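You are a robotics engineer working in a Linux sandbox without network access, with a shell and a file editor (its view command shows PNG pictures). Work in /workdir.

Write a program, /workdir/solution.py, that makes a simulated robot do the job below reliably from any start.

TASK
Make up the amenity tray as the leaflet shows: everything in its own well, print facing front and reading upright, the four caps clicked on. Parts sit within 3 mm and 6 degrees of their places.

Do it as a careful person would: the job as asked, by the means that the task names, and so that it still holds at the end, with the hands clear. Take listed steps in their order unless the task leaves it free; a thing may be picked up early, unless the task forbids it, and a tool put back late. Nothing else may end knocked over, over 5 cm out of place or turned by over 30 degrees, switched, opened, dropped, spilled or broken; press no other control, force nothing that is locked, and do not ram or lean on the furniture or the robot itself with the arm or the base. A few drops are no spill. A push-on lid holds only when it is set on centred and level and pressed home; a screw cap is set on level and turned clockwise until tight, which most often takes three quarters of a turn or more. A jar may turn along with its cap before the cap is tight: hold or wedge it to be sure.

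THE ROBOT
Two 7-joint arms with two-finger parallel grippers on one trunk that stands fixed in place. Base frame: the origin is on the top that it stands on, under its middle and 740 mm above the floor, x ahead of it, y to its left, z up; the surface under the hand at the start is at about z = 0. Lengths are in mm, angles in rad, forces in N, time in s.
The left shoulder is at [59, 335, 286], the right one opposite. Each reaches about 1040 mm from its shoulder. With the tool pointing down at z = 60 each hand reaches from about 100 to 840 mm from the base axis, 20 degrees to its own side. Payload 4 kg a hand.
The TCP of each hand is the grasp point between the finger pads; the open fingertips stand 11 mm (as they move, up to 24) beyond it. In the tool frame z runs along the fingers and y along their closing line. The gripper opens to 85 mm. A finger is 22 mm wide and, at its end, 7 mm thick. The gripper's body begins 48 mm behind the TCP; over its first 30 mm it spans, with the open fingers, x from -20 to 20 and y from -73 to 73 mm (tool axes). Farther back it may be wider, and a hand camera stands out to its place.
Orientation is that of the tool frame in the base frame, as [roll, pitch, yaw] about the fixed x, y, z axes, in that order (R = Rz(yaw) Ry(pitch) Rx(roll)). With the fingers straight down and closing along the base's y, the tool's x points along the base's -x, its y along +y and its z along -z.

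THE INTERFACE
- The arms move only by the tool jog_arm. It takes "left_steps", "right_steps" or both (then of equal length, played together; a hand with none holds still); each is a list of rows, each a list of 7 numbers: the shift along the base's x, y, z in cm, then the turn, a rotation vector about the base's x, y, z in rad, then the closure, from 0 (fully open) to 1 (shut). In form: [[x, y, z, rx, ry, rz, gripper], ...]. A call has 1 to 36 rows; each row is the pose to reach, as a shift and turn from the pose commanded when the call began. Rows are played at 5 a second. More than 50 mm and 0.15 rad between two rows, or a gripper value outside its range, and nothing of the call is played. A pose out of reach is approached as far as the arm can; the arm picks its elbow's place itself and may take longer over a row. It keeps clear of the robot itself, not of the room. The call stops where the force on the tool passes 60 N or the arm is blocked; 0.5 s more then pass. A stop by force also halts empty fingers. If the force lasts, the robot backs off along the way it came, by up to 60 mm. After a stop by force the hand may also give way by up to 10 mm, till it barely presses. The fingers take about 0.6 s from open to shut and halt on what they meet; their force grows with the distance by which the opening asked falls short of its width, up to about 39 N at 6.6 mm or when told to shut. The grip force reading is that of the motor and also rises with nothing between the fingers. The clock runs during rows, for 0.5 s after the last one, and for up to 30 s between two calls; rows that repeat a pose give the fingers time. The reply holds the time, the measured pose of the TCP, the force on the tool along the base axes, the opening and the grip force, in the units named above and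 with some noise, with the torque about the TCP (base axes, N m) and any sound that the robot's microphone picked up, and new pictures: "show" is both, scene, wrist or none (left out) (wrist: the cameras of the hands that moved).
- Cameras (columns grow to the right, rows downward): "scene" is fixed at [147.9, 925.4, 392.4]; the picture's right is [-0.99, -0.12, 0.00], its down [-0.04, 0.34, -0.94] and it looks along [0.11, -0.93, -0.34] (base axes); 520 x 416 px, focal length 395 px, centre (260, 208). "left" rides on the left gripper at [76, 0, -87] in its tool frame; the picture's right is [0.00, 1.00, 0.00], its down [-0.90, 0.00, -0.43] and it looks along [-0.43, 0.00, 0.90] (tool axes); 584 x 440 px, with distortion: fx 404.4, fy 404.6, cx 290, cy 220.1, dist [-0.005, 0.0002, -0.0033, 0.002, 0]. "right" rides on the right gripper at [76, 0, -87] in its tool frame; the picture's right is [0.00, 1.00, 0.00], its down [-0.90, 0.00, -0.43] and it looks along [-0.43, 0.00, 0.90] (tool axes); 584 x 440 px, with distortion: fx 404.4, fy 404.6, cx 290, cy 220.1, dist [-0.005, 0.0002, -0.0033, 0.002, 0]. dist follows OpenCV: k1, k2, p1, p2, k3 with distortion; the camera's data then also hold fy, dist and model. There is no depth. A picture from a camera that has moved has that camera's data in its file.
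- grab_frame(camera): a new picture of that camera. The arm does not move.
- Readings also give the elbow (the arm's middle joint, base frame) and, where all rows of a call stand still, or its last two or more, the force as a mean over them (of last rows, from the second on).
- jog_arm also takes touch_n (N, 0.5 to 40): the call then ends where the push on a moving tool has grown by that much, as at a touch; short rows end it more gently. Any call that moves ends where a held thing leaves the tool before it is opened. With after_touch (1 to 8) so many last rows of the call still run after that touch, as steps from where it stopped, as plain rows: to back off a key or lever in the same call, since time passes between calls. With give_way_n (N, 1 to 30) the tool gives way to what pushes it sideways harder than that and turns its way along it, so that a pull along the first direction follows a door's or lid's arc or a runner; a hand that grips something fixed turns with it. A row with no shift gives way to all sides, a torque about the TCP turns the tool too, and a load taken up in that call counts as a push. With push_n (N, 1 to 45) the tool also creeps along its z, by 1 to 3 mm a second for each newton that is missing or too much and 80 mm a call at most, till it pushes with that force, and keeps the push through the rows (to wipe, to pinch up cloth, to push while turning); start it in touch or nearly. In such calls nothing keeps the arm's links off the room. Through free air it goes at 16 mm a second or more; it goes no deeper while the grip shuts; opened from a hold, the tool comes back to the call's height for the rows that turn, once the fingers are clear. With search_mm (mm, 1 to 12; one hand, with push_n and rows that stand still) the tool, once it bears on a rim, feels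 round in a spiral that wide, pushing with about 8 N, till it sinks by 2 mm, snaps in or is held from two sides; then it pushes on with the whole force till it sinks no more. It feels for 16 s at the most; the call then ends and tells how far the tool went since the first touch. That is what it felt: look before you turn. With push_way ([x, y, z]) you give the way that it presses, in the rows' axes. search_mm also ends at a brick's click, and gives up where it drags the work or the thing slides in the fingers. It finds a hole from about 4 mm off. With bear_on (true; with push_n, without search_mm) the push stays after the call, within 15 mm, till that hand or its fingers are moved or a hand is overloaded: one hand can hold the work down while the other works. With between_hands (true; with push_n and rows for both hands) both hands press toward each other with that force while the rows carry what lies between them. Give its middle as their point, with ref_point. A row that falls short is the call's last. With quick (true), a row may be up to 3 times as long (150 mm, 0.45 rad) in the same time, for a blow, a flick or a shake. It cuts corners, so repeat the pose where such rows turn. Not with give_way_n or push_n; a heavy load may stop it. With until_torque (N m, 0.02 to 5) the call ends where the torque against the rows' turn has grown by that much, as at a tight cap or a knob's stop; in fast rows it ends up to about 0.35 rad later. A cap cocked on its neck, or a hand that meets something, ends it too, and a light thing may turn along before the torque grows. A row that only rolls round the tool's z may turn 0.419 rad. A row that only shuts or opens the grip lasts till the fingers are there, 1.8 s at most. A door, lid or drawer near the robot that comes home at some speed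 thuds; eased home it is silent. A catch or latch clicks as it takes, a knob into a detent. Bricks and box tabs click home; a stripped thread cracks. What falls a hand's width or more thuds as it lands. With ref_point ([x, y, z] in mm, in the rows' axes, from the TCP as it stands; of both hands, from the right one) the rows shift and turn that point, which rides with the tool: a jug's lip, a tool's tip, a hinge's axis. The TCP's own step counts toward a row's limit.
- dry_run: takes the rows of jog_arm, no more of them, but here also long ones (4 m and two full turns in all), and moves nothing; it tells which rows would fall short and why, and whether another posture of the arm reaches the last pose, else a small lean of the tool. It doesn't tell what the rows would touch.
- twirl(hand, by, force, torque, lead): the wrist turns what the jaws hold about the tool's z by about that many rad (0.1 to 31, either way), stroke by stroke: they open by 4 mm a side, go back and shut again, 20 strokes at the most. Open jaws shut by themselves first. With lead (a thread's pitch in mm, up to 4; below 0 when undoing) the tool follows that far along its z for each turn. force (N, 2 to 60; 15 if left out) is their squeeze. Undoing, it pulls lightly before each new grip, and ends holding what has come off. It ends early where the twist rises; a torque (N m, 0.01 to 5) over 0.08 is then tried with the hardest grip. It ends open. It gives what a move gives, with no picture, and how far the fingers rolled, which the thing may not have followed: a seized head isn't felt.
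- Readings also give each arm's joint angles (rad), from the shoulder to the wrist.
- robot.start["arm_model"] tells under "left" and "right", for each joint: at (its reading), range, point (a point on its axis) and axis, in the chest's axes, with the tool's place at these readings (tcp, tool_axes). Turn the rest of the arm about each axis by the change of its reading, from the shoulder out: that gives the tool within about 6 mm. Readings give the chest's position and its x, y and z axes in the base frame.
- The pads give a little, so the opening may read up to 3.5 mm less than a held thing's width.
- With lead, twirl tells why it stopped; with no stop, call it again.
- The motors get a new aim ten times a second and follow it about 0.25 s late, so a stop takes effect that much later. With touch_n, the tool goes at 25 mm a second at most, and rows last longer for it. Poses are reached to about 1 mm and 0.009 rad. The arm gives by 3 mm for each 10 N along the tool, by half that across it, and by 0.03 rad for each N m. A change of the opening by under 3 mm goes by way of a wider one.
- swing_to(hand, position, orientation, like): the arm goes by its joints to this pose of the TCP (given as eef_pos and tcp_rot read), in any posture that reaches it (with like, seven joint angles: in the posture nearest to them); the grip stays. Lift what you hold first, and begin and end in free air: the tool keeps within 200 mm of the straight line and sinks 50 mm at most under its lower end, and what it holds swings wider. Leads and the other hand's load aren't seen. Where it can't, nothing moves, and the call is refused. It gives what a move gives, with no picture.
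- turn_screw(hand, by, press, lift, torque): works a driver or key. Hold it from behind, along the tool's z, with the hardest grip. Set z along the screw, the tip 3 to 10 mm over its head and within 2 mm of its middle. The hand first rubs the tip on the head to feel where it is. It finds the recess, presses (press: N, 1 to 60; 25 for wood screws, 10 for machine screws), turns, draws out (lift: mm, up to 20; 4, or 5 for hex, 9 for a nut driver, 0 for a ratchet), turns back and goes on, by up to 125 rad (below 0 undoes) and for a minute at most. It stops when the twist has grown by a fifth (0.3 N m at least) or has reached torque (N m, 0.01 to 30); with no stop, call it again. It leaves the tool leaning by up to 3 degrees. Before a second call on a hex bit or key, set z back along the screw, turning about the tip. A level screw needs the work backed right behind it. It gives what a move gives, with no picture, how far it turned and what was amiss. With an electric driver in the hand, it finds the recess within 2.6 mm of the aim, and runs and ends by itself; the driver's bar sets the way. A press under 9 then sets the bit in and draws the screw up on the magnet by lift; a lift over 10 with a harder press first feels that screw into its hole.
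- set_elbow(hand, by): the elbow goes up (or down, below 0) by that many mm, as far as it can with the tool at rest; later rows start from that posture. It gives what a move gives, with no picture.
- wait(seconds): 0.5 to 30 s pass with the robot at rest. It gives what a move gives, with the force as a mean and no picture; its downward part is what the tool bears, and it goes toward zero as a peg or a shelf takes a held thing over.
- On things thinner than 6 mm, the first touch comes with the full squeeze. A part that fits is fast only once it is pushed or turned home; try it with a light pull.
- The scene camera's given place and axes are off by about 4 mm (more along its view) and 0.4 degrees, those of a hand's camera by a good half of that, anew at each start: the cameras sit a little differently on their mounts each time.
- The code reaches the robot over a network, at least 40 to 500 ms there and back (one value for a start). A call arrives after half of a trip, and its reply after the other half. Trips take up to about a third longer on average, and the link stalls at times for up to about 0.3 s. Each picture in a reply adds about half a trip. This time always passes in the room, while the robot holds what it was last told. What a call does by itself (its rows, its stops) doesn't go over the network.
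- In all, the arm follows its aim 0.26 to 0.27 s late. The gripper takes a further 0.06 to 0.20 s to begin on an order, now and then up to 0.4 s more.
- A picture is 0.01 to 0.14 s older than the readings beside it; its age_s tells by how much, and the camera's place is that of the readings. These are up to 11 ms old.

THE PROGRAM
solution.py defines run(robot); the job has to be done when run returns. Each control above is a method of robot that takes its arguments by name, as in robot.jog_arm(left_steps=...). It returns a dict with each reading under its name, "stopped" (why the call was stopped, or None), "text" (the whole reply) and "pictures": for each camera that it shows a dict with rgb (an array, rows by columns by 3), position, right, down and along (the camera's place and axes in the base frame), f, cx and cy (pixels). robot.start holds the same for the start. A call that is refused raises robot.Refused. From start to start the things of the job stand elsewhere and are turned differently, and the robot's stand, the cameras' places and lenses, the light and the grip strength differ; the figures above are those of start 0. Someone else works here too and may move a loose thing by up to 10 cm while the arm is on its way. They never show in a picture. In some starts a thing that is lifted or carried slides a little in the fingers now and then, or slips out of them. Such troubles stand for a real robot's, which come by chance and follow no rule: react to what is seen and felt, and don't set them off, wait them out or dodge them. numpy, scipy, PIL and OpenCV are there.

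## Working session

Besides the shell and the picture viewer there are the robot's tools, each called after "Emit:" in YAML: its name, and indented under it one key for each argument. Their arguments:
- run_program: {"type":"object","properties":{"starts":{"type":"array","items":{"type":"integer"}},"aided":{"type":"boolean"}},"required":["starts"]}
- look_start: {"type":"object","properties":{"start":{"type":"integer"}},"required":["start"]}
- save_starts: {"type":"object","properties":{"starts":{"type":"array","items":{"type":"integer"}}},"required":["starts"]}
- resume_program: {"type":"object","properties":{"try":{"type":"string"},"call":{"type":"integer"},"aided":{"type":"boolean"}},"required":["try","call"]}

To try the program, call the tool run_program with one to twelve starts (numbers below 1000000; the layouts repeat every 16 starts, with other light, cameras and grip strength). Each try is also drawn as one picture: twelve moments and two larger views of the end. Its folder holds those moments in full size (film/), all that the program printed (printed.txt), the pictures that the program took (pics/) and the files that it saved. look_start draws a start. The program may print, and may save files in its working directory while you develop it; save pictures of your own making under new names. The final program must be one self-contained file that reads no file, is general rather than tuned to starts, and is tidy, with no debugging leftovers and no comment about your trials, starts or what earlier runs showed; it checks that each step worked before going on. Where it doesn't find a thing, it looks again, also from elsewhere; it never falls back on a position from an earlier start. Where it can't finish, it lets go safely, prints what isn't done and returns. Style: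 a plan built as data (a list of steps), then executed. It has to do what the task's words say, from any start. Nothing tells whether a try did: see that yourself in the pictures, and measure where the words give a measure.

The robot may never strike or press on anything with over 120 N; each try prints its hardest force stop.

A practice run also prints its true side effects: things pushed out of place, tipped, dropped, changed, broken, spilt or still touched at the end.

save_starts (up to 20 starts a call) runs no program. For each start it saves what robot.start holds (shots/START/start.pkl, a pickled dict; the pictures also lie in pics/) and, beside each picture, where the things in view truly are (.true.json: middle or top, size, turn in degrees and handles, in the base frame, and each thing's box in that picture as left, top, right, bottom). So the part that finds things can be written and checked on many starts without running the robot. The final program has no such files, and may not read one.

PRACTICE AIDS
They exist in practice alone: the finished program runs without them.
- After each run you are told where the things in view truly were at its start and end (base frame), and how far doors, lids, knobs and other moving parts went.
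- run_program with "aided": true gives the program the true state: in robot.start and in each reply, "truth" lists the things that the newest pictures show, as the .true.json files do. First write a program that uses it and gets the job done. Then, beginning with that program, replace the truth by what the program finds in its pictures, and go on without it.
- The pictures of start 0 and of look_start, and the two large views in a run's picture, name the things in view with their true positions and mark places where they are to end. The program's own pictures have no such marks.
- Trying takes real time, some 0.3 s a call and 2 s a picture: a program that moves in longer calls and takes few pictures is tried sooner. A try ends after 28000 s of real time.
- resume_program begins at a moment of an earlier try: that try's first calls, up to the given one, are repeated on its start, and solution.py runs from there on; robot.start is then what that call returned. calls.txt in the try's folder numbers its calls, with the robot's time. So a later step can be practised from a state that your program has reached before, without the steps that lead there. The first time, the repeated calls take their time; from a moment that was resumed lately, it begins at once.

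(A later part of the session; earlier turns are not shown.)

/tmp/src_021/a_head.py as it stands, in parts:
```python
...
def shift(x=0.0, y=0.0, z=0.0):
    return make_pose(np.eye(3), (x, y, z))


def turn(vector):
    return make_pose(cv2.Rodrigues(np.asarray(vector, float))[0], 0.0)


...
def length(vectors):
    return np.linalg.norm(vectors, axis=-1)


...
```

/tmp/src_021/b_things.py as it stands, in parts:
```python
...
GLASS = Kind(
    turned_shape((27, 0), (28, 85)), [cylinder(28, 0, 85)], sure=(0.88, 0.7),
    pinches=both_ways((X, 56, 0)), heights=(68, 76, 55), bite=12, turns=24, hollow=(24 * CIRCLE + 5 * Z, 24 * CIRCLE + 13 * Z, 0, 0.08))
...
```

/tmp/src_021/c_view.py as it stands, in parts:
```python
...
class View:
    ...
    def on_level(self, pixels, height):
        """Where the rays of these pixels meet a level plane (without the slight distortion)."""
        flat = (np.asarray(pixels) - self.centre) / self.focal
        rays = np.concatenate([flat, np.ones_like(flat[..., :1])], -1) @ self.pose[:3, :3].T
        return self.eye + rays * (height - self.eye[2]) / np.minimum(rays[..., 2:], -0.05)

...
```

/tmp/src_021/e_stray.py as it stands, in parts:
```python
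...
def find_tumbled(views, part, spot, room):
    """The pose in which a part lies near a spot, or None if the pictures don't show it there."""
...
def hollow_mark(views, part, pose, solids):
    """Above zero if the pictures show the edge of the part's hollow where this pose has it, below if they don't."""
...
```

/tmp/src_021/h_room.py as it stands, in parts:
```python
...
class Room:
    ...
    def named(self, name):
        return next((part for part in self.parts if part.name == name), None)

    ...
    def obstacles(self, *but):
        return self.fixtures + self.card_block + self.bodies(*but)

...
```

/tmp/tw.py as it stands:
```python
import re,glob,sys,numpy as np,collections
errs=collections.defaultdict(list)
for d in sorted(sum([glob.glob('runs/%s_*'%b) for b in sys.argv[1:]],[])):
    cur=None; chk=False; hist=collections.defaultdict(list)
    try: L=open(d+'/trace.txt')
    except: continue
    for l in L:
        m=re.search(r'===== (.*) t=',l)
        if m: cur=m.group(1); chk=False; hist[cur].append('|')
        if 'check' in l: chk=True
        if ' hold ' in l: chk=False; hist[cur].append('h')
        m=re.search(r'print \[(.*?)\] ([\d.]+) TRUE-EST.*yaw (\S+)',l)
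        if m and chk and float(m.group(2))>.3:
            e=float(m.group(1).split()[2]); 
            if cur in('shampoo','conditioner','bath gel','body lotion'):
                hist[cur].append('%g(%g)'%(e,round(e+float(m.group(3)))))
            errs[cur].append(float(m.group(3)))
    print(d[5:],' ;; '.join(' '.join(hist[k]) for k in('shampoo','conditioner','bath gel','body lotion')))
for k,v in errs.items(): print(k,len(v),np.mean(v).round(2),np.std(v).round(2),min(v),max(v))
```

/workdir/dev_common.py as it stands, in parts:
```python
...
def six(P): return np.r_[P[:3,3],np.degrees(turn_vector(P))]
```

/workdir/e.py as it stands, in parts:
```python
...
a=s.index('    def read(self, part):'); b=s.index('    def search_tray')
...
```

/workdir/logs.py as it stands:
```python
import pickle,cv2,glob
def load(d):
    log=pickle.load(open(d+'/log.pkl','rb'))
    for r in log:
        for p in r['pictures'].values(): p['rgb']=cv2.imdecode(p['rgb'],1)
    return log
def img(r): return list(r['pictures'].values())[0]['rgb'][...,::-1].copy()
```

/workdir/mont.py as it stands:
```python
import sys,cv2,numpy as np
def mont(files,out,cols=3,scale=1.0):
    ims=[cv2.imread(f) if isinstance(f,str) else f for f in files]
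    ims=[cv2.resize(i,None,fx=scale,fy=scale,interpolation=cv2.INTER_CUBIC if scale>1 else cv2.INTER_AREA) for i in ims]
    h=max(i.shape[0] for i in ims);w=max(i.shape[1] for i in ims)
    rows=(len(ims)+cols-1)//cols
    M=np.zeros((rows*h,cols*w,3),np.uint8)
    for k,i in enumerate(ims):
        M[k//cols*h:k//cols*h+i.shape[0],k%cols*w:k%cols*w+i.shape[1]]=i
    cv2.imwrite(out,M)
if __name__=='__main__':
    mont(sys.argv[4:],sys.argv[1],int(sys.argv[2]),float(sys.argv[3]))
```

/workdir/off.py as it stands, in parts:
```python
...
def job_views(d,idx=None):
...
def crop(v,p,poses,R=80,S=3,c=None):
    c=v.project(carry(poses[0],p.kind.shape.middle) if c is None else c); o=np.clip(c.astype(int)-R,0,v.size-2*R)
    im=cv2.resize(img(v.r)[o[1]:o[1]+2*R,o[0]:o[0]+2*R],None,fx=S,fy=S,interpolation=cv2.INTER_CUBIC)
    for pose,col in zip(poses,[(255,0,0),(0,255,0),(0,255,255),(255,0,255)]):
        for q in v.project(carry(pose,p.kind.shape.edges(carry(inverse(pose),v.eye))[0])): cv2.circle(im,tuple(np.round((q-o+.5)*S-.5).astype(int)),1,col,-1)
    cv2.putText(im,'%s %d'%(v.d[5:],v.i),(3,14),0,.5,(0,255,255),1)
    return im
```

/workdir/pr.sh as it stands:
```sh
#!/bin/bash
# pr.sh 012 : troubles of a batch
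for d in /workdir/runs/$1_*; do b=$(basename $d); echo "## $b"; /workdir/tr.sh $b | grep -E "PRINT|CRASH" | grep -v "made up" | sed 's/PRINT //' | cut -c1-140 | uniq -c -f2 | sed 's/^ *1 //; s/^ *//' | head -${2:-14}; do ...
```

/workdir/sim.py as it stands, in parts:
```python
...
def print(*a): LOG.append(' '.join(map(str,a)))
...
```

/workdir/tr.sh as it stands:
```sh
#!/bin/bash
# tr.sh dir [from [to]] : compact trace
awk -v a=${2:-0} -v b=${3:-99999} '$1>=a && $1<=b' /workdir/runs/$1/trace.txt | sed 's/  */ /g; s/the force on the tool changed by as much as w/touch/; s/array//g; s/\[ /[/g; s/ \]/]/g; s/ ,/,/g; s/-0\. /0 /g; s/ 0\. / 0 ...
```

Emit:
run_program:
  starts: [60,61,62,63,64,65,66,67,68,69,70,74]
  aided: true

```text
start 60: the program ran to its end; ended at 1202 s after 543 calls; force stops 0; side effects: none; picture: runs/021_start60/film.png
truly, at the start (base frame, mm): amenity tray middle [348.0, 130.0, 9.0], turned -91.0 degrees; little shampoo bottle middle [270.0, 468.0, 36.0], turned 70.0 degrees; little conditioner bottle middle [57.0, 511.0, 36.0], turned -137.0 degrees; little bath gel bottle middle [120.0, 493.0, 36.0], turned 94.0 degrees; little body lotion bottle middle [343.0, 433.0, 36.0], turned -153.0 degrees; tooth glass middle [604.0, -230.0, 43.0], turned -17.0 degrees; tooth glass middle [195.0, -91.0, 43.0], turned 32.0 degrees; blue dental kit middle [546.0, 544.0, 13.0], turned -42.0 degrees; white dental kit middle [429.0, 458.0, 13.0], turned -102.0 degrees; shower cap box middle [466.0, -180.0, 28.0], turned 110.0 degrees; cotton pads box middle [316.0, -151.0, 28.0], turned -86.0 degrees; china soap dish middle [549.0, -67.0, 13.0], turned 88.0 degrees; yellow soap middle [63.0, -182.0, 11.0], turned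 -129.0 degrees; welcome card middle [489.0, 56.0, 38.0], turned -88.0 degrees; little black cap middle [213.0, 463.0, 8.0], turned 61.0 degrees; little black cap middle [263.0, 563.0, 8.0], turned 112.0 degrees
truly, at the end (base frame, mm): amenity tray middle [348.0, 130.0, 9.0], turned -91.0 degrees; little shampoo bottle middle [408.0, 299.0, 42.0], turned -91.0 degrees; little conditioner bottle middle [406.0, 254.0, 42.0], turned -90.0 degrees; little bath gel bottle middle [407.0, 207.0, 42.0], turned -90.0 degrees; little body lotion bottle middle [406.0, 162.0, 42.0], turned -90.0 degrees; tooth glass middle [395.0, -27.0, 49.0], turned -18.0 degrees; tooth glass middle [396.0, 45.0, 49.0], turned 32.0 degrees; blue dental kit middle [336.0, 230.0, 19.0], turned -90.0 degrees; white dental kit middle [284.0, 231.0, 19.0], turned -91.0 degrees; shower cap box middle [329.0, -19.0, 34.0], turned -91.0 degrees; cotton pads box middle [279.0, -19.0, 34.0], turned -90.0 degrees; china soap dish middle [306.0, 76.0, 19.0], turned -90.0 degrees; yellow soap middle [306.0, 76.0, 33.0], turned 90.0 degrees; welcome card middle [413.0, 110.0, 41.0], turned -91.0 degrees; little black cap middle [406.0, 162.0, 75.0], turned -57.0 degrees; little black cap middle [408.0, 299.0, 75.0], turned 156.0 degrees

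start 61: the program ran to its end; ended at 987 s after 494 calls; force stops 0; side effects: none; picture: runs/021_start61/film.png
truly, at the start (base frame, mm): amenity tray middle [321.0, 53.0, 9.0], turned -89.0 degrees; little shampoo bottle middle [447.0, 338.0, 36.0], turned 86.0 degrees; little conditioner bottle middle [160.0, 107.0, 36.0], turned 119.0 degrees; little bath gel bottle middle [167.0, 540.0, 36.0], turned -143.0 degrees; little body lotion bottle middle [392.0, 428.0, 36.0], turned 140.0 degrees; tooth glass middle [422.0, -320.0, 43.0], turned -99.0 degrees; tooth glass middle [350.0, -432.0, 43.0], turned -57.0 degrees; blue dental kit middle [480.0, 153.0, 13.0], turned -106.0 degrees; white dental kit middle [219.0, 310.0, 13.0], turned -168.0 degrees; shower cap box middle [325.0, -274.0, 28.0], turned -113.0 degrees; cotton pads box middle [511.0, -243.0, 28.0], turned -66.0 degrees; yellow soap middle [234.0, -340.0, 11.0], turned -13.0 degrees; welcome card middle [504.0, -30.0, 38.0], turned -70.0 degrees; little black cap middle [365.0, 373.0, 8.0], turned 60.0 degrees; little black cap middle [422.0, 481.0, 8.0], turned 98.0 degrees; little black cap middle [185.0, 437.0, 8.0], turned 83.0 degrees
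truly, at the end (base frame, mm): amenity tray middle [320.0, 51.0, 9.0], turned -89.0 degrees; little shampoo bottle middle [375.0, 222.0, 42.0], turned -88.0 degrees; little conditioner bottle middle [377.0, 175.0, 42.0], turned -90.0 degrees; little bath gel bottle middle [377.0, 131.0, 42.0], turned -90.0 degrees; little body lotion bottle middle [378.0, 84.0, 42.0], turned -86.0 degrees; tooth glass middle [371.0, -32.0, 49.0], turned -127.0 degrees; tooth glass middle [372.0, -106.0, 49.0], turned -56.0 degrees; blue dental kit middle [307.0, 151.0, 19.0], turned -89.0 degrees; white dental kit middle [255.0, 149.0, 19.0], turned -89.0 degrees; shower cap box middle [303.0, -100.0, 34.0], turned -89.0 degrees; cotton pads box middle [255.0, -100.0, 34.0], turned -89.0 degrees; china soap dish middle [278.0, -4.0, 19.0], turned 91.0 degrees; yellow soap middle [279.0, -5.0, 33.0], turned 90.0 degrees; welcome card middle [385.0, 32.0, 41.0], turned -89.0 degrees; little black cap middle [375.0, 222.0, 75.0], turned 61.0 degrees; little black cap middle [377.0, 175.0, 75.0], turned 100.0 degrees

start 62: the program ran to its end; ended at 1112 s after 498 calls; force stops 0; side effects: none; picture: runs/021_start62/film.png
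truly, at the start (base frame, mm): amenity tray middle [351.0, -83.0, 9.0], turned -85.0 degrees; little shampoo bottle middle [132.0, 141.0, 36.0], turned -174.0 degrees; little conditioner bottle middle [424.0, 188.0, 36.0], turned -90.0 degrees; little bath gel bottle middle [171.0, -192.0, 36.0], turned 96.0 degrees; little body lotion bottle middle [187.0, 238.0, 36.0], turned 24.0 degrees; tooth glass middle [617.0, -367.0, 43.0], turned -13.0 degrees; blue dental kit middle [180.0, 433.0, 13.0], turned 161.0 degrees; white dental kit middle [504.0, 124.0, 13.0], turned 90.0 degrees; shower cap box middle [272.0, -381.0, 28.0], turned 12.0 degrees; cotton pads box middle [420.0, -412.0, 28.0], turned -132.0 degrees; china soap dish middle [178.0, -331.0, 13.0], turned -85.0 degrees; yellow soap middle [545.0, -495.0, 11.0], turned -94.0 degrees; welcome card middle [511.0, -192.0, 38.0], turned -86.0 degrees; little black cap middle [383.0, 278.0, 8.0], turned -158.0 degrees; little black cap middle [279.0, 198.0, 8.0], turned 67.0 degrees; little black cap middle [240.0, 283.0, 8.0], turned 87.0 degrees
truly, at the end (base frame, mm): amenity tray middle [351.0, -83.0, 9.0], turned -85.0 degrees; little shampoo bottle middle [393.0, 92.0, 42.0], turned -84.0 degrees; little conditioner bottle middle [397.0, 46.0, 42.0], turned -85.0 degrees; little bath gel bottle middle [402.0, 1.0, 42.0], turned -85.0 degrees; little body lotion bottle middle [406.0, -46.0, 42.0], turned -85.0 degrees; tooth glass middle [414.0, -234.0, 49.0], turned 152.0 degrees; tooth glass middle [407.0, -162.0, 49.0], turned -98.0 degrees; blue dental kit middle [330.0, 15.0, 19.0], turned -85.0 degrees; white dental kit middle [278.0, 12.0, 19.0], turned -85.0 degrees; shower cap box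 middle [345.0, -233.0, 34.0], turned -85.0 degrees; cotton pads box middle [295.0, -239.0, 34.0], turned -85.0 degrees; china soap dish middle [314.0, -141.0, 19.0], turned 95.0 degrees; yellow soap middle [315.0, -142.0, 33.0], turned -86.0 degrees; welcome card middle [418.0, -97.0, 41.0], turned -85.0 degrees; little black cap middle [393.0, 92.0, 75.0], turned -151.0 degrees; little black cap middle [397.0, 46.0, 75.0], turned 27.0 degrees

start 63: the program ran to its end; ended at 1127 s after 497 calls; force stops 0; side effects: none; picture: runs/021_start63/film.png
truly, at the start (base frame, mm): amenity tray middle [260.0, -202.0, 9.0], turned -90.0 degrees; little shampoo bottle middle [423.0, 78.0, 36.0], turned -71.0 degrees; little conditioner bottle middle [446.0, -222.0, 36.0], turned -165.0 degrees; little bath gel bottle middle [416.0, 320.0, 36.0], turned -148.0 degrees; little body lotion bottle middle [227.0, 364.0, 36.0], turned -48.0 degrees; tooth glass middle [413.0, -461.0, 43.0], turned -35.0 degrees; blue dental kit middle [299.0, 82.0, 13.0], turned -158.0 degrees; white dental kit middle [31.0, 152.0, 13.0], turned 98.0 degrees; shower cap box middle [121.0, -542.0, 28.0], turned -46.0 degrees; cotton pads box middle [546.0, -461.0, 28.0], turned 132.0 degrees; china soap dish middle [404.0, -650.0, 13.0], turned -179.0 degrees; yellow soap middle [315.0, -699.0, 11.0], turned 168.0 degrees; welcome card middle [434.0, -344.0, 38.0], turned -100.0 degrees; little black cap middle [176.0, 139.0, 8.0], turned 88.0 degrees; little black cap middle [405.0, 170.0, 8.0], turned 76.0 degrees; little black cap middle [137.0, 186.0, 8.0], turned 93.0 degrees
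truly, at the end (base frame, mm): amenity tray middle [260.0, -202.0, 9.0], turned -90.0 degrees; little shampoo bottle middle [320.0, -33.0, 42.0], turned -89.0 degrees; little conditioner bottle middle [320.0, -79.0, 42.0], turned -91.0 degrees; little bath gel bottle middle [319.0, -124.0, 42.0], turned -90.0 degrees; little body lotion bottle middle [319.0, -171.0, 42.0], turned -92.0 degrees; tooth glass middle [310.0, -288.0, 49.0], turned -35.0 degrees; tooth glass middle [310.0, -359.0, 49.0], turned -140.0 degrees; blue dental kit middle [248.0, -103.0, 19.0], turned -90.0 degrees; white dental kit middle [197.0, -101.0, 19.0], turned -91.0 degrees; shower cap box middle [242.0, -352.0, 34.0], turned -91.0 degrees; cotton pads box middle [190.0, -353.0, 34.0], turned -90.0 degrees; china soap dish middle [219.0, -258.0, 19.0], turned -91.0 degrees; yellow soap middle [220.0, -257.0, 33.0], turned -91.0 degrees; welcome card middle [326.0, -223.0, 41.0], turned -91.0 degrees; little black cap middle [319.0, -171.0, 75.0], turned 86.0 degrees; little black cap middle [320.0, -33.0, 75.0], turned 107.0 degrees

start 64: the program ran to its end; ended at 1196 s after 499 calls; force stops 0; side effects: none; picture: runs/021_start64/film.png
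truly, at the start (base frame, mm): amenity tray middle [342.0, -40.0, 9.0], turned -81.0 degrees; little shampoo bottle middle [516.0, 311.0, 36.0], turned 110.0 degrees; little conditioner bottle middle [355.0, 256.0, 36.0], turned 151.0 degrees; little bath gel bottle middle [442.0, 363.0, 36.0], turned 28.0 degrees; little body lotion bottle middle [508.0, 148.0, 36.0], turned -101.0 degrees; tooth glass middle [578.0, -282.0, 43.0], turned -180.0 degrees; tooth glass middle [572.0, -421.0, 43.0], turned 164.0 degrees; blue dental kit middle [592.0, 320.0, 13.0], turned 107.0 degrees; white dental kit middle [177.0, 371.0, 13.0], turned 93.0 degrees; shower cap box middle [109.0, -541.0, 28.0], turned 54.0 degrees; cotton pads box middle [228.0, -495.0, 28.0], turned -149.0 degrees; yellow soap middle [355.0, -397.0, 11.0], turned -141.0 degrees; welcome card middle [504.0, -189.0, 38.0], turned -87.0 degrees; little black cap middle [242.0, 275.0, 8.0], turned 89.0 degrees; little black cap middle [430.0, 227.0, 8.0], turned 87.0 degrees; little black cap middle [233.0, 339.0, 8.0], turned 91.0 degrees
truly, at the end (base frame, mm): amenity tray middle [341.0, -40.0, 9.0], turned -81.0 degrees; little shampoo bottle middle [373.0, 137.0, 42.0], turned -77.0 degrees; little conditioner bottle middle [380.0, 92.0, 42.0], turned -79.0 degrees; little bath gel bottle middle [387.0, 47.0, 42.0], turned -79.0 degrees; little body lotion bottle middle [395.0, 0.0, 42.0], turned -82.0 degrees; tooth glass middle [405.0, -116.0, 49.0], turned 69.0 degrees; tooth glass middle [415.0, -189.0, 49.0], turned 158.0 degrees; blue dental kit middle [314.0, 57.0, 19.0], turned -81.0 degrees; white dental kit middle [263.0, 48.0, 19.0], turned -81.0 degrees; shower cap box middle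 [346.0, -190.0, 34.0], turned -82.0 degrees; cotton pads box middle [297.0, -198.0, 34.0], turned -81.0 degrees; china soap dish middle [309.0, -101.0, 19.0], turned 99.0 degrees; yellow soap middle [309.0, -102.0, 33.0], turned 98.0 degrees; welcome card middle [410.0, -50.0, 41.0], turned -82.0 degrees; little black cap middle [395.0, 0.0, 75.0], turned 23.0 degrees; little black cap middle [380.0, 92.0, 75.0], turned 98.0 degrees

start 65: the program ran to its end; ended at 1203 s after 574 calls; force stops 0; side effects: none; picture: runs/021_start65/film.png
truly, at the start (base frame, mm): amenity tray middle [343.0, -43.0, 9.0], turned -98.0 degrees; little shampoo bottle middle [415.0, 265.0, 36.0], turned -12.0 degrees; little conditioner bottle middle [214.0, 328.0, 36.0], turned 60.0 degrees; little bath gel bottle middle [159.0, 37.0, 36.0], turned 80.0 degrees; little body lotion bottle middle [502.0, 160.0, 36.0], turned -95.0 degrees; tooth glass middle [600.0, -426.0, 43.0], turned 69.0 degrees; tooth glass middle [339.0, -561.0, 43.0], turned -2.0 degrees; blue dental kit middle [361.0, 491.0, 13.0], turned -165.0 degrees; white dental kit middle [539.0, 340.0, 13.0], turned 95.0 degrees; shower cap box middle [520.0, -421.0, 28.0], turned 3.0 degrees; cotton pads box middle [444.0, -366.0, 28.0], turned -109.0 degrees; yellow soap middle [341.0, -405.0, 11.0], turned -152.0 degrees; welcome card middle [495.0, -150.0, 38.0], turned -90.0 degrees; little black cap middle [465.0, 298.0, 8.0], turned 116.0 degrees; little black cap middle [317.0, 329.0, 8.0], turned 83.0 degrees; little black cap middle [269.0, 324.0, 8.0], turned 65.0 degrees
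truly, at the end (base frame, mm): amenity tray middle [343.0, -43.0, 9.0], turned -98.0 degrees; little shampoo bottle middle [425.0, 118.0, 42.0], turned -97.0 degrees; little conditioner bottle middle [418.0, 73.0, 42.0], turned -100.0 degrees; little bath gel bottle middle [412.0, 27.0, 42.0], turned -98.0 degrees; little body lotion bottle middle [405.0, -19.0, 42.0], turned -97.0 degrees; tooth glass middle [372.0, -204.0, 49.0], turned 61.0 degrees; tooth glass middle [382.0, -134.0, 49.0], turned -68.0 degrees; blue dental kit middle [345.0, 59.0, 19.0], turned -98.0 degrees; white dental kit middle [294.0, 66.0, 19.0], turned -98.0 degrees; shower cap box middle [305.0, -188.0, 34.0], turned -98.0 degrees; cotton pads box middle [256.0, -181.0, 34.0], turned -98.0 degrees; china soap dish middle [295.0, -92.0, 19.0], turned -98.0 degrees; yellow soap middle [295.0, -91.0, 33.0], turned -98.0 degrees; welcome card middle [406.0, -70.0, 41.0], turned -98.0 degrees; little black cap middle [405.0, -19.0, 75.0], turned 82.0 degrees; little black cap middle [418.0, 73.0, 75.0], turned 105.0 degrees

start 66: the program ran to its end; ended at 1271 s after 553 calls; force stops 0; side effects: none; picture: runs/021_start66/film.png
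truly, at the start (base frame, mm): amenity tray middle [320.0, -100.0, 9.0], turned -90.0 degrees; little shampoo bottle middle [304.0, 151.0, 36.0], turned 33.0 degrees; little conditioner bottle middle [479.0, -14.0, 36.0], turned -87.0 degrees; little bath gel bottle middle [413.0, 140.0, 36.0], turned -106.0 degrees; little body lotion bottle middle [162.0, -57.0, 36.0], turned 64.0 degrees; tooth glass middle [532.0, -442.0, 43.0], turned -173.0 degrees; tooth glass middle [109.0, -420.0, 43.0], turned 178.0 degrees; blue dental kit middle [576.0, 182.0, 13.0], turned -161.0 degrees; white dental kit middle [581.0, 358.0, 13.0], turned 152.0 degrees; shower cap box middle [360.0, -376.0, 28.0], turned 124.0 degrees; cotton pads box middle [360.0, -499.0, 28.0], turned -84.0 degrees; china soap dish middle [274.0, -386.0, 13.0], turned -29.0 degrees; yellow soap middle [439.0, -394.0, 11.0], turned 91.0 degrees; welcome card middle [483.0, -177.0, 38.0], turned -99.0 degrees; little black cap middle [244.0, 162.0, 8.0], turned -35.0 degrees; little black cap middle [280.0, 297.0, 8.0], turned 111.0 degrees
truly, at the end (base frame, mm): amenity tray middle [320.0, -100.0, 9.0], turned -90.0 degrees; little shampoo bottle middle [379.0, 71.0, 42.0], turned -91.0 degrees; little conditioner bottle middle [379.0, 24.0, 42.0], turned -91.0 degrees; little bath gel bottle middle [378.0, -21.0, 42.0], turned -89.0 degrees; little body lotion bottle middle [378.0, -68.0, 42.0], turned -91.0 degrees; tooth glass middle [371.0, -184.0, 49.0], turned -5.0 degrees; tooth glass middle [370.0, -258.0, 49.0], turned -47.0 degrees; blue dental kit middle [309.0, -1.0, 19.0], turned -90.0 degrees; white dental kit middle [256.0, 0.0, 19.0], turned -90.0 degrees; shower cap box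 middle [301.0, -250.0, 34.0], turned -90.0 degrees; cotton pads box middle [252.0, -249.0, 34.0], turned -90.0 degrees; china soap dish middle [278.0, -154.0, 19.0], turned 90.0 degrees; yellow soap middle [278.0, -154.0, 33.0], turned 90.0 degrees; welcome card middle [386.0, -119.0, 41.0], turned -90.0 degrees; little black cap middle [378.0, -68.0, 75.0], turned -35.0 degrees; little black cap middle [379.0, 24.0, 75.0], turned -16.0 degrees

start 67: the program ran to its end; ended at 1434 s after 627 calls; force stops 0; side effects: none; picture: runs/021_start67/film.png
truly, at the start (base frame, mm): amenity tray middle [270.0, -66.0, 9.0], turned 101.0 degrees; little shampoo bottle middle [273.0, 458.0, 36.0], turned 166.0 degrees; little conditioner bottle middle [320.0, 234.0, 36.0], turned 115.0 degrees; little bath gel bottle middle [435.0, 250.0, 36.0], turned -173.0 degrees; little body lotion bottle middle [384.0, 187.0, 36.0], turned -139.0 degrees; tooth glass middle [475.0, -253.0, 43.0], turned -177.0 degrees; tooth glass middle [575.0, -347.0, 43.0], turned 139.0 degrees; blue dental kit middle [577.0, 296.0, 13.0], turned 84.0 degrees; white dental kit middle [185.0, 330.0, 13.0], turned 80.0 degrees; shower cap box middle [290.0, -387.0, 28.0], turned -134.0 degrees; cotton pads box middle [398.0, -501.0, 28.0], turned -21.0 degrees; china soap dish middle [379.0, -414.0, 13.0], turned 105.0 degrees; welcome card middle [454.0, -142.0, 38.0], turned -115.0 degrees; little black cap middle [368.0, 262.0, 8.0], turned -83.0 degrees; little black cap middle [380.0, 340.0, 8.0], turned -77.0 degrees; little black cap middle [392.0, 440.0, 8.0], turned -108.0 degrees
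truly, at the end (base frame, mm): amenity tray middle [268.0, -66.0, 9.0], turned 100.0 degrees; little shampoo bottle middle [241.0, -244.0, 42.0], turned 106.0 degrees; little conditioner bottle middle [234.0, -198.0, 42.0], turned 101.0 degrees; little bath gel bottle middle [224.0, -154.0, 42.0], turned 98.0 degrees; little body lotion bottle middle [218.0, -109.0, 42.0], turned 100.0 degrees; tooth glass middle [205.0, 8.0, 49.0], turned -166.0 degrees; tooth glass middle [192.0, 78.0, 49.0], turned 89.0 degrees; blue dental kit middle [299.0, -162.0, 19.0], turned 101.0 degrees; white dental kit middle [350.0, -154.0, 19.0], turned 100.0 degrees; shower cap box middle [259.0, 85.0, 34.0], turned 100.0 degrees; cotton pads box middle [309.0, 94.0, 34.0], turned 101.0 degrees; china soap dish middle [299.0, -5.0, 19.0], turned 101.0 degrees; yellow soap middle [300.0, -4.0, 33.0], turned -79.0 degrees; welcome card middle [200.0, -59.0, 41.0], turned 101.0 degrees; little black cap middle [241.0, -244.0, 75.0], turned -133.0 degrees; little black cap middle [234.0, -198.0, 75.0], turned 27.0 degrees

start 68: the program ran to its end; ended at 1021 s after 509 calls; force stops 0; side effects: none; picture: runs/021_start68/film.png
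truly, at the start (base frame, mm): amenity tray middle [320.0, 50.0, 9.0], turned -90.0 degrees; little conditioner bottle middle [243.0, 329.0, 36.0], turned -74.0 degrees; little bath gel bottle middle [502.0, 170.0, 36.0], turned -138.0 degrees; little body lotion bottle middle [508.0, 482.0, 36.0], turned -49.0 degrees; tooth glass middle [560.0, -188.0, 43.0], turned 3.0 degrees; tooth glass middle [662.0, -241.0, 43.0], turned 164.0 degrees; blue dental kit middle [423.0, 407.0, 13.0], turned 87.0 degrees; white dental kit middle [347.0, 281.0, 13.0], turned 179.0 degrees; shower cap box middle [280.0, -273.0, 28.0], turned -168.0 degrees; china soap dish middle [177.0, -211.0, 13.0], turned 162.0 degrees; yellow soap middle [468.0, -432.0, 11.0], turned 146.0 degrees; welcome card middle [479.0, 19.0, 38.0], turned -111.0 degrees; little black cap middle [200.0, 434.0, 8.0], turned 52.0 degrees; little black cap middle [358.0, 407.0, 8.0], turned 87.0 degrees; little black cap middle [269.0, 531.0, 8.0], turned 131.0 degrees; little black cap middle [325.0, 515.0, 8.0], turned 95.0 degrees
truly, at the end (base frame, mm): amenity tray middle [318.0, 51.0, 9.0], turned -89.0 degrees; little shampoo bottle middle [375.0, 221.0, 42.0], turned -90.0 degrees; little conditioner bottle middle [375.0, 174.0, 42.0], turned -90.0 degrees; little bath gel bottle middle [375.0, 129.0, 42.0], turned -90.0 degrees; little body lotion bottle middle [376.0, 83.0, 42.0], turned -89.0 degrees; tooth glass middle [370.0, -35.0, 49.0], turned -115.0 degrees; tooth glass middle [370.0, -106.0, 49.0], turned 149.0 degrees; blue dental kit middle [305.0, 150.0, 19.0], turned -90.0 degrees; white dental kit middle [253.0, 150.0, 19.0], turned -90.0 degrees; shower cap box middle [301.0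, -99.0, 34.0], turned -89.0 degrees; cotton pads box middle [251.0, -99.0, 34.0], turned -89.0 degrees; china soap dish middle [277.0, -4.0, 19.0], turned 91.0 degrees; yellow soap middle [276.0, -5.0, 33.0], turned -90.0 degrees; welcome card middle [384.0, 31.0, 41.0], turned -90.0 degrees; little black cap middle [376.0, 83.0, 75.0], turned -96.0 degrees; little black cap middle [375.0, 221.0, 75.0], turned 162.0 degrees

start 69: the program ran to its end; ended at 1007 s after 446 calls; force stops 0; side effects: none; picture: runs/021_start69/film.png
truly, at the start (base frame, mm): amenity tray middle [320.0, -50.0, 9.0], turned -90.0 degrees; little shampoo bottle middle [670.0, 281.0, 36.0], turned -58.0 degrees; little conditioner bottle middle [188.0, 423.0, 36.0], turned -130.0 degrees; little bath gel bottle middle [420.0, 397.0, 36.0], turned 79.0 degrees; little body lotion bottle middle [181.0, 32.0, 36.0], turned 61.0 degrees; tooth glass middle [461.0, -414.0, 43.0], turned 86.0 degrees; tooth glass middle [544.0, -274.0, 43.0], turned -164.0 degrees; blue dental kit middle [555.0, 371.0, 13.0], turned -107.0 degrees; white dental kit middle [387.0, 246.0, 13.0], turned -133.0 degrees; cotton pads box middle [179.0, -302.0, 28.0], turned -50.0 degrees; china soap dish middle [285.0, -347.0, 13.0], turned -4.0 degrees; yellow soap middle [344.0, -572.0, 11.0], turned -86.0 degrees; welcome card middle [498.0, -163.0, 38.0], turned -100.0 degrees; little black cap middle [259.0, 336.0, 8.0], turned 54.0 degrees; little black cap middle [345.0, 351.0, 8.0], turned 95.0 degrees; little black cap middle [260.0, 443.0, 8.0], turned 81.0 degrees
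truly, at the end (base frame, mm): amenity tray middle [320.0, -50.0, 9.0], turned -90.0 degrees; little bath gel bottle middle [379.0, 28.0, 42.0], turned -90.0 degrees; little body lotion bottle middle [379.0, -18.0, 42.0], turned -91.0 degrees; tooth glass middle [370.0, -207.0, 49.0], turned 86.0 degrees; tooth glass middle [371.0, -135.0, 49.0], turned 166.0 degrees; blue dental kit middle [308.0, 50.0, 19.0], turned -90.0 degrees; white dental kit middle [256.0, 50.0, 19.0], turned -90.0 degrees; shower cap box middle [302.0, -200.0, 34.0], turned -90.0 degrees; cotton pads box middle [253.0, -201.0, 34.0], turned -90.0 degrees; china soap dish middle [279.0, -105.0, 19.0], turned 90.0 degrees; yellow soap middle [279.0, -105.0, 33.0], turned -91.0 degrees; welcome card middle [387.0, -71.0, 41.0], turned -90.0 degrees; little black cap middle [379.0, -18.0, 75.0], turned -68.0 degrees

start 70: the program ran to its end; ended at 1176 s after 620 calls; force stops 0; side effects: none; picture: runs/021_start70/film.png
truly, at the start (base frame, mm): amenity tray middle [294.0, -162.0, 9.0], turned -92.0 degrees; little shampoo bottle middle [116.0, -134.0, 36.0], turned 93.0 degrees; little conditioner bottle middle [515.0, 322.0, 36.0], turned 82.0 degrees; little bath gel bottle middle [108.0, 254.0, 36.0], turned 77.0 degrees; little body lotion bottle middle [441.0, -42.0, 36.0], turned -118.0 degrees; tooth glass middle [206.0, -605.0, 43.0], turned -22.0 degrees; tooth glass middle [582.0, -548.0, 43.0], turned -6.0 degrees; blue dental kit middle [196.0, 143.0, 13.0], turned -142.0 degrees; white dental kit middle [398.0, 175.0, 13.0], turned -69.0 degrees; shower cap box middle [149.0, -384.0, 28.0], turned 35.0 degrees; cotton pads box middle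 [321.0, -614.0, 28.0], turned -132.0 degrees; china soap dish middle [480.0, -433.0, 13.0], turned 46.0 degrees; yellow soap middle [260.0, -451.0, 11.0], turned 116.0 degrees; welcome card middle [444.0, -185.0, 38.0], turned -112.0 degrees; little black cap middle [314.0, 179.0, 8.0], turned -82.0 degrees; little black cap middle [301.0, 128.0, 8.0], turned 106.0 degrees
truly, at the end (base frame, mm): amenity tray middle [294.0, -161.0, 9.0], turned -91.0 degrees; little shampoo bottle middle [357.0, 7.0, 42.0], turned -92.0 degrees; little conditioner bottle middle [354.0, -38.0, 42.0], turned -93.0 degrees; little bath gel bottle middle [353.0, -84.0, 42.0], turned -92.0 degrees; little body lotion bottle middle [353.0, -131.0, 42.0], turned -94.0 degrees; tooth glass middle [339.0, -321.0, 49.0], turned -18.0 degrees; tooth glass middle [342.0, -249.0, 49.0], turned 175.0 degrees; blue dental kit middle [284.0, -61.0, 19.0], turned -91.0 degrees; white dental kit middle [233.0, -59.0, 19.0], turned -91.0 degrees; shower cap box middle [273.0, -310.0, 34.0], turned -92.0 degrees; cotton pads box middle [222.0, -309.0, 34.0], turned -91.0 degrees; china soap dish middle [251.0, -215.0, 19.0], turned 89.0 degrees; yellow soap middle [251.0, -215.0, 33.0], turned 89.0 degrees; welcome card middle [359.0, -182.0, 41.0], turned -92.0 degrees; little black cap middle [357.0, 7.0, 75.0], turned -99.0 degrees; little black cap middle [353.0, -84.0, 75.0], turned 105.0 degrees

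start 74: the program ran to its end; ended at 1070 s after 529 calls; force stops 0; side effects: none; picture: runs/021_start74/film.png
truly, at the start (base frame, mm): amenity tray middle [298.0, -292.0, 9.0], turned -106.0 degrees; little shampoo bottle middle [478.0, -34.0, 36.0], turned 38.0 degrees; little conditioner bottle middle [157.0, 11.0, 36.0], turned 43.0 degrees; little bath gel bottle middle [327.0, -3.0, 36.0], turned 41.0 degrees; little body lotion bottle middle [90.0, 182.0, 36.0], turned -178.0 degrees; tooth glass middle [490.0, -498.0, 43.0], turned 85.0 degrees; blue dental kit middle [552.0, 75.0, 13.0], turned -92.0 degrees; white dental kit middle [448.0, 133.0, 13.0], turned 60.0 degrees; cotton pads box middle [641.0, -532.0, 28.0], turned -88.0 degrees; china soap dish middle [87.0, -471.0, 13.0], turned -178.0 degrees; yellow soap middle [399.0, -566.0, 11.0], turned -117.0 degrees; welcome card middle [485.0, -251.0, 38.0], turned -82.0 degrees; little black cap middle [237.0, 46.0, 8.0], turned 76.0 degrees; little black cap middle [265.0, 101.0, 8.0], turned 95.0 degrees; little black cap middle [326.0, 163.0, 8.0], turned 59.0 degrees; little black cap middle [257.0, 156.0, 8.0], turned 85.0 degrees
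truly, at the end (base frame, mm): amenity tray middle [296.0, -291.0, 9.0], turned -105.0 degrees; little shampoo bottle middle [398.0, -144.0, 42.0], turned -105.0 degrees; little conditioner bottle middle [384.0, -188.0, 42.0], turned -106.0 degrees; little bath gel bottle middle [372.0, -233.0, 42.0], turned -106.0 degrees; little body lotion bottle middle [361.0, -276.0, 42.0], turned -105.0 degrees; tooth glass middle [304.0, -456.0, 49.0], turned 84.0 degrees; tooth glass middle [322.0, -386.0, 49.0], turned 104.0 degrees; blue dental kit middle [310.0, -192.0, 19.0], turned -106.0 degrees; white dental kit middle [261.0, -179.0, 19.0], turned -105.0 degrees; shower cap box middle [240.0, -431.0, 34.0], turned -105.0 degrees; cotton pads box middle [191.0, -417.0, 34.0], turned -105.0 degrees; china soap dish middle [241.0, -333.0, 19.0], turned -105.0 degrees; yellow soap middle [242.0, -334.0, 33.0], turned -106.0 degrees; welcome card middle [354.0, -328.0, 41.0], turned -106.0 degrees; little black cap middle [372.0, -233.0, 75.0], turned 75.0 degrees; little black cap middle [361.0, -276.0, 75.0], turned 95.0 degrees
```

```bash
cd /workdir; ./pr.sh 021 20; python /tmp/tw.py 021
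```

```text
## 021_start60
505 113 conditioner: its print is not to the front
## 021_start61
## 021_start62
67 23 shampoo: stopped in row 13 (right hand): the held thing left the tool; the commanded pose is now the measured one
## 021_start63
469 117 bath gel: its print is not to the front
## 021_start64
346 86 white dental kit: stopped in row 32 (left hand): the held thing left the tool; the commanded pose is now the measured one
## 021_start65
114 29 conditioner: it has slid in the fingers, or something is in its place
442 94 soap dish: it is no longer where it was
## 021_start66
278 72 left glass: stopped in row 8 (right hand): the held thing left the tool; the commanded pose is now the measured one
296 77 left glass: it was drawn aside for a hold
516 133 conditioner: its print is not to the front
## 021_start67
81 27 shampoo: its print is not to the front
236 60 body lotion: its print is not to the front
280 71 cap of the conditioner: it is not between the fingers
285 73 cap of the conditioner: it is no longer where it was
## 021_start68
391 95 yellow soap: stopped in row 9 (right hand): the held thing left the tool; the commanded pose is now the measured one
## 021_start69
## 021_start70
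317 73 left glass: stopped in row 3 (right hand): the held thing left the tool; the commanded pose is now the measured one
534 120 shower cap box: stopped in row 26 (right hand): the held thing left the tool; the commanded pose is now the measured one
## 021_start74
188 48 cap of the shampoo: it is not between the fingers
195 50 cap of the shampoo: it is no longer where it was
021_start60 | h 0.5(-1) | -1(-1) ;; | h 0.5(-1) | 6(6) 5.5(6) 5.5(6) 6.5(6) h 0.5(0) ;; | h 0(0) | -0.5(0) ;; | h 1(0) | 0(0)
021_start61 | h 0.5(1) | 1(1) ;; | h 0.5(0) | -0.5(-1) ;; | h -1(-1) | -1(-1) ;; | h 3(3) 3(3) | 2(3)
021_start62 | h h h 1(1) | 0(1) ;; | h 0.5(0) | 0.5(0) ;; | h 1(0) | -0.5(0) ;; | h 0.5(0) | -0.5(0)
021_start63 | h 0.5(2) | 0.5(1) ;; | h -1(-1) | -1(-1) ;; | h 0.5(0) | 5(5) 5.5(5) 5.5(5) h -0.5(0) ;; | h 0(0) | -2(-2)
021_start64 | h -1(-1) | 3.5(4) ;; | h 2.5(2) | 2(2) ;; | h 1(1) | 2(2) ;; | h -0.5(-1) | -0.5(-1)
021_start65 | h 1.5(1) | 1.5(1) ;; | h h -2.5(-2) | -2(-2) ;; | h 0.5(1) | 0.5(0) ;; | h 1.5(1) | 0.5(1)
021_start66 | h -0.5(-1) | -0.5(-1) ;; | h 0.5(0) | 7(6) 7(6) 6(6) 7(6) h -1(-1) ;; | h 1(1) | -0.5(1) ;; | h -0.5(-1) | -1.5(-1)
021_start67 | h 5.5(6) 6(6) 6.5(6) 6.5(6) h -0.5(-1) | 4(5) ;; | h 1(0) | 1(0) ;; | h -2.5(-3) | -3.5(-3) ;; | h 5(4) 4(4) 4.5(4) h -1(-1) | -2(-1)
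021_start68 | h 0(0) | 0(-1) ;; | h 0.5(0) | -0.5(-1) ;; | h -0.5(0) | -0.5(-1) ;; | h 1.5(0) | 0(0)
021_start69 | h 0.5(0) | 1(1) ;; | h 0.5(0) | 0(0) ;; | h 1.5(2) | -0.5(0) ;; | h 1(0) | -1(-1)
021_start70 | h -0.5(0) | -0.5(-1) ;; | h 0.5(0) | -2(-2) ;; | h -0.5(0) | 0(-1) ;; | h -2(-2) | -2.5(-3)
021_start74 | h 0.5(0) | 0(1) ;; | h 0.5(0) | 1(0) ;; | h -0.5(0) | 0(0) ;; | h 0.5(0) | -0.5(0)
shampoo 28 0.1 0.62 -1.1 1.2
conditioner 32 -0.26 0.59 -1.4 0.9
bath gel 27 0.13 0.5 -0.9 1.4
body lotion 28 -0.11 0.63 -1.4 1.3
welcome card 24 -0.1 0.52 -0.9 1.7
blue dental kit 24 0.07 0.28 -0.5 0.4
white dental kit 24 -0.04 0.35 -0.6 0.5
shower cap box 19 0.04 0.39 -0.6 0.7
cotton pads box 20 0.18 0.44 -0.6 1.4
```

```bash
cd /workdir && F() { ./tr.sh $@ | grep -v " tray\|sight\|UNWIND" | cut -c1-150; echo; }; F 021_start62 60 150; F 021_start66 276 375; F 021_start70 315 400; F 021_start70 530 590; F 021_start65 95 160
```

```text
 67 23 move {'show': 'wrist'} [-24.52 -87.47 102.1 0.25 -0.04 -31.19] w 18.50 the held thing left the tool; the commanded p thud
 67 23 PRINT shampoo: stopped in row 13 (right hand): the held thing left the tool; the commanded pose is now the measured one
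 79 28 tumbled 3 [172. 116. 18.] sup 0.90 (([203., 124., 15., 76., -58., -58.]), np.float64(-0.0)) TRUE-EST [-0.4 0.5 -0.] yaw 0.3 tilt 90
 79 28 hold ('right', 30, ([153., 123., 37., -24., -43., 24.]), ([469., 384., 49., 45., 35., -97.]))
 90 31 load [-0.13 0.15 -1.87 0.09 0.17 0.] sup 0.77 w 29.40 TRUE-EST [0.1 0 1.5] yaw -75.1 tilt 1
 93 31 move {'push_n': 6, 'touch_n': 2.5} [-309.82 107.6 -7.04 -0.37 -0.18 -139.72] w 29.40 touch 
 101 33 print [0. 0 -60.] 0.66 TRUE-EST [0.6 0.9 0.] yaw -15.0 tilt 0
 103 34 print [0. 0 -15.5] 0.85 TRUE-EST [0.4 0.1 0.] yaw 0.5 tilt 0
 103 34 hold ('left', 30, ([477., 409., 54., 0., -0., 150.]), ([394., 92., 60., 0., 0., 5.]))
 114 37 load [-0.78 0.61 0.61 0.52 -0.04 0.] sup 0.90 w 29.80 TRUE-EST [-0.9 -0.4 -0.1] yaw 0.8 tilt 0
 116 37 move {'push_n': 6, 'touch_n': 2.5} [0.32 -0.03 0.6 0.06 0.17 0.5] w 29.80 touch 
 119 38 check
 121 39 print [0. 0 1.] 0.82 TRUE-EST [-0.2 -0.8 0.] yaw 0.2 tilt 0
 121 39 ===== conditioner t=275.2
 123 40 print [0. 0 -53.] 0.49 TRUE-EST [-0.2 -1.3 0.] yaw -37.0 tilt 0
 125 41 print [0. 0 -38.] 0.83 TRUE-EST [-1. -1.2 0.] yaw 1.0 tilt 0
 127 42 print [0. 0 1.5] 0.85 TRUE-EST [-1.2 -0.9 0.] yaw -0.5 tilt 0
 127 42 hold ('left', 30, ([425., 189., 54., 0., 0., 60.]), ([398., 46., 60., 0., 0., 65.]))
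 137 45 load [-0.78 -0.37 -0.2 0.34 0.42 0.] sup 0.88 w 29.80 TRUE-EST [0.4 -1. 0.7] yaw -0.6 tilt 0
 142 45 move {'push_n': 6, 'touch_n': 2.5} [-0.23 -0.19 -0.2 -0.01 0.22 0.25] w 29.80 touch 
 145 46 check
 147 47 print [0. 0 0.5] 0.82 TRUE-EST [-0.4 -0.4 0.] yaw -0.3 tilt 0
 147 47 ===== bath gel t=327.0

 278 72 move {'show': 'wrist'} [235.39 149.95 101.5 0.2 -0.04 111.95] w 44.10 the held thing left the tool; the commanded p 
 278 72 PRINT left glass: stopped in row 8 (right hand): the held thing left the tool; the commanded pose is now the measured one
 290 77 tumbled 3 [589. -341. 18.] sup 0.89 (([547., -380., 28., 21., -116., -116.]), np.float64(-0.0)) TRUE-EST [0.8 0.4 -0.] yaw 0.2 tilt 90
 290 77 hold None
 290 77 hold None
 295 77 move {'touch_n': 2} [532.4 -345.9 79. -0.03 -0.01 44.95] w 0.00 touch 
 296 77 move {'push_n': 4} [497.7 -365.7 75.8 -0.03 -0.01 44.95] w 0.00 
 296 77 PRINT left glass: it was drawn aside for a hold
 307 82 tumbled 3 [584. -352. 18.] sup 0.90 (([535., -394., 28., 22., -115., -115.]), np.float64(-0.0)) TRUE-EST [0.4 0.3 -1.] yaw 0.4 tilt 90
 307 82 hold None
 307 82 hold ('right', 56, ([519., -352., 33., 12., 18., -68.]), ([318., -678., 33., 24., 10., -133.]))
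 318 85 load [-0.27 0.9 -0.1 0.71 0.17 0.] sup 0.93 w 55.70 TRUE-EST [0.7 0.6 -1.1] yaw -0.1 tilt 90
 321 85 move {'push_n': 6, 'touch_n': 2.5} [523.83 -84.12 22.89 41.44 -100.83 -101.18] w 55.70 touch 
 333 90 tumbled 3 [317. -679. 28.] sup 0.94 (([287., -709., 28., 42., 101., 101.]), np.float64(-0.0)) TRUE-EST [0.3 0.4 -1.] yaw 0.1 tilt 90
 333 90 hold ('right', 56, ([338., -658., 34., -16., 38., 43.]), ([372., -180., 79., -52., -30., -111.]))
 344 93 load [1.47 -0.88 -0.78 -0.62 -1.12 0.] sup 0.63 w 55.60 TRUE-EST [0.3 0 -0.5] yaw 85.0 tilt 0
 351 93 move {'push_n': 6, 'touch_n': 2.5} [0.18 0.02 1.21 -0.08 -0.06 -0.04] w 55.60 touch 
 354 94 check
 354 94 ===== right glass t=813.0
 354 94 hold ('right', 56, ([111., -425., 75., 31., -18., 117.]), ([371., -253., 81., -27., -21., -102.]))
 363 97 load [-0.83 0 1.28 0.17 0.79 0.] sup 0.57 w 55.30 TRUE-EST [-0.2 -1.5 -1.2] yaw 43.0 tilt 0
 368 97 move {'push_n': 6, 'touch_n': 2.5} [-0.24 0.32 1.55 0.15 -0.16 -0.11] w 55.30 touch 
 371 98 check
 371 98 ===== blue dental kit t=852.0

 317 73 move {'show': 'wrist'} [295.53 248.83 27.9 -0.06 0.07 -43.62] w 43.70 the held thing left the tool; the commanded p 
 317 73 PRINT left glass: stopped in row 3 (right hand): the held thing left the tool; the commanded pose is now the measured one
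 328 78 tumbled 3 [583. -545. 42.] sup 0.94 (([583., -545., 85., 115., 139., 0.]), np.float64(-0.0)) TRUE-EST [-1.1 -0.6 0.5] yaw -113.0 tilt 0
 328 78 hold ('right', 56, ([580., -550., 22., 54., 28., -115.]), ([272., -744., 34., -0., -40., -0.]))
 342 81 load [-0.1 1.91 -1.1 0.11 0.03 0.] sup 1.00 w 54.90 TRUE-EST [1.1 0.2 0.2] yaw -0.2 tilt 90
 351 81 move {'push_n': 6, 'touch_n': 2.5} [500.08 -121.51 21.39 1.69 -126.65 -126.68] w 54.90 touch 
 362 86 tumbled 3 [253. -742. 28.] sup 0.89 (([297., -743., 28., 69., -69., -69.]), np.float64(-0.0)) TRUE-EST [-1.3 -0.5 0.] yaw 180.0 tilt 90
 362 86 hold ('right', 56, ([224., -743., 34., 62., 0., -169.]), ([346., -242., 79., -52., -29., -112.]))
 374 89 load [-1.05 0.76 -0.47 0.46 0.78 0.] sup 0.62 w 55.90 TRUE-EST [-0.9 -1. -0.1] yaw -94.3 tilt 0
 377 89 move {'push_n': 6, 'touch_n': 2.5} [0.16 -0.2 3.99 -0.14 -0.15 0.07] w 55.90 touch 
 378 89 move {'push_n': 3, 'search_mm': 3} [2.43 -1.22 -0.07 -0.47 0.83 0.23] w 55.90 it sank and bears again, or is held from two 
 381 90 check
 381 90 ===== right glass t=725.3
 381 90 hold ('right', 56, ([207., -605., 76., -0., -0., -120.]), ([342., -317., 82., -0., -0., -121.]))
 390 93 load [-0.48 0.88 -2.54 0.34 0.53 -0.] sup 0.85 w 54.40 TRUE-EST [-1.7 -1.1 0.] yaw 73.0 tilt 0
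 398 93 move {'push_n': 6, 'touch_n': 2.5} [0.07 -0.54 0.76 -0.05 0.03 0.31] w 54.40 touch 

 534 120 move {'show': 'wrist'} [133.2 -20.66 102.33 5.59 -10.11 -62.49] w 47.60 the held thing left the tool; the commanded p thud
 534 120 PRINT shower cap box: stopped in row 26 (right hand): the held thing left the tool; the commanded pose is now the measured one
 546 125 tumbled 3 [205. -492. 28.] sup 0.72 (([205., -491., 56., -179., -16., -0.]), np.float64(0.0)) TRUE-EST [-1.3 -0.7 -0.] yaw -72.4 tilt 0
 548 126 print [0. 0 0.] 0.72 TRUE-EST [-1.6 -1.2 -0.] yaw -0.2 tilt 0
 548 126 hold ('right', 52, ([206., -493., 52., 7., 8., -80.]), ([276., -310., 58., 0., 10., -1.]))
 560 129 load [0.12 0.91 0.96 0.37 0.01 -0.08] sup 0.79 w 51.40 TRUE-EST [-0.1 -0.1 -1.3] yaw -0.6 tilt 0
 569 129 move {'push_n': 6, 'touch_n': 2.5} [0.08 0.07 0.97 0.03 -0.08 0.05] w 51.40 touch 
 572 130 check
 575 131 ===== cotton pads box t=1077.8
 581 132 print [0. 0 0.] 0.56 TRUE-EST [-1.6 0.2 0.] yaw 0.1 tilt 0
 581 132 hold ('right', 52, ([326., -617., 58., 24., -9., 136.]), ([228., -309., 64., 31., -0., 176.]))

 106 28 move {'push_n': 6, 'touch_n': 2.5} [3.13 -0.9 19.58 0.23 -0.36 -0.37] w 29.00 touch 
 107 28 move {'push_n': 3, 'search_mm': 3} [6.08 -2.26 11.66 0.49 -0.73 -0.12] w 29.00 it sank and bears again, or is held from two 
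 110 29 load [-0.12 0.07 -1.74 0.06 0.25 0.] sup 0.44 w 29.00 TRUE-EST [0.3 2.5 -8.4] yaw -4.2 tilt 11
 112 29 move {'push_n': 6, 'touch_n': 2.5} [0.2 0.04 18.98 0.05 0.31 -0.08] w 29.00 touch 
 113 29 move {'push_n': 3, 'search_mm': 4} [-0.27 -1.12 19.16 0.01 0.92 -0.65] w 29.00 
 114 29 PRINT conditioner: it has slid in the fingers, or something is in its place
 116 30 load [-0.37 0 -1.28 0.11 0.41 0.] sup 0.27 w 29.00 TRUE-EST [-2.3 0.9 -7.] yaw -4.0 tilt 11
 122 30 move {'push_n': 6, 'touch_n': 2.5} [-146.56 6.02 2.51 -0.03 -0.02 97.66] w 29.00 touch 
 127 32 hold ('left', 30, ([437., 219., 54., -0., 0., 30.]), ([419., 72., 60., 0., 0., -68.]))
 143 35 load [0.54 0.16 0.03 0.27 -0.37 -0.] sup 0.81 w 29.80 TRUE-EST [-0.1 1.3 -0.] yaw -1.8 tilt 0
 149 35 move {'push_n': 6, 'touch_n': 2.5} [0.31 0.07 0.23 -0.17 -0.02 0.07] w 29.80 touch 
 152 36 check
 155 37 print [0. 0 -2.5] 0.84 TRUE-EST [-0.7 0.7 0.] yaw 0.2 tilt 0
 155 37 ===== bath gel t=331.9
 157 38 print [0. 0 41.5] 0.55 TRUE-EST [-0.4 -0.8 0.] yaw 38.5 tilt 0
 159 39 print [0. 0 39.5] 0.86 TRUE-EST [-0.4 0.1 0.] yaw -1.0 tilt 0
```

```bash
cd /workdir && cat > b_.py <<'E'
from off import *
ims=[]
for d,idx,name in [('runs/021_start70',[76,77,78],'left glass'),('runs/021_start70',[84,85,86],'left glass'),('runs/021_start66',[75,76,77],'left glass')]:
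    vs=list(job_views(d,idx).values()); room=vs[-1].room; p=room.named(name)
    c=vs[1].on_level(vs[1].centre,30); t=min([t for t in vs[1].truth if 'glass' in t['name']],key=lambda t:length(c-t['centre'])); c=np.array(t['centre'])
    P=find_tumbled(vs,p,c,room); up=P @ shift(*GLASS.shape.middle) @ turn(X * np.pi) @ shift(*-GLASS.shape.middle)
    print(six(P).round(),t,[[round(float(hollow_mark([v],p,Q,room.obstacles(p))),2) for v in vs] for Q in (P,up)])
    ims+=[np.clip(crop(v,p,[],R=75,S=3,c=c)*1.3,0,255).astype(np.uint8) for v in vs]
cv2.imwrite('v/a.png',np.vstack([np.hstack(ims[i:i+3]) for i in range(0,len(ims),3)]))
E
OMP_NUM_THREADS=1 python b_.py
```

```text
[ 583. -545.   85.  115.  139.    0.] {'name': 'tooth glass', 'centre': [582.0, -546.0, 43.0], 'size': [56.0, 55.0, 85.0], 'yaw': -9.0, 'tilt': 0, 'foot_top_z': [0.0, 85.0]} [[-0.09, 0.19, 0.12], [0.2, -0.0, -0.08]]
[ 297. -743.   28.   69.  -69.  -69.] {'name': 'tooth glass', 'centre': [253.0, -743.0, 28.0], 'size': [56.0, 55.0, 85.0], 'yaw': 90.0, 'tilt': 90, 'foot_top_z': [-10.0, 65.0]} [[0.2, 0.27, 0.31], [0.08, 0.22, 0.25]]
[ 547. -380.   28.   21. -116. -116.] {'name': 'tooth glass', 'centre': [533.0, -340.0, 28.0], 'size': [56.0, 55.0, 85.0], 'yaw': -159.0, 'tilt': 90, 'foot_top_z': [-8.0, 64.0]} [[0.19, 0.21, 0.3], [-0.1, 0.0, -0.11]]
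```

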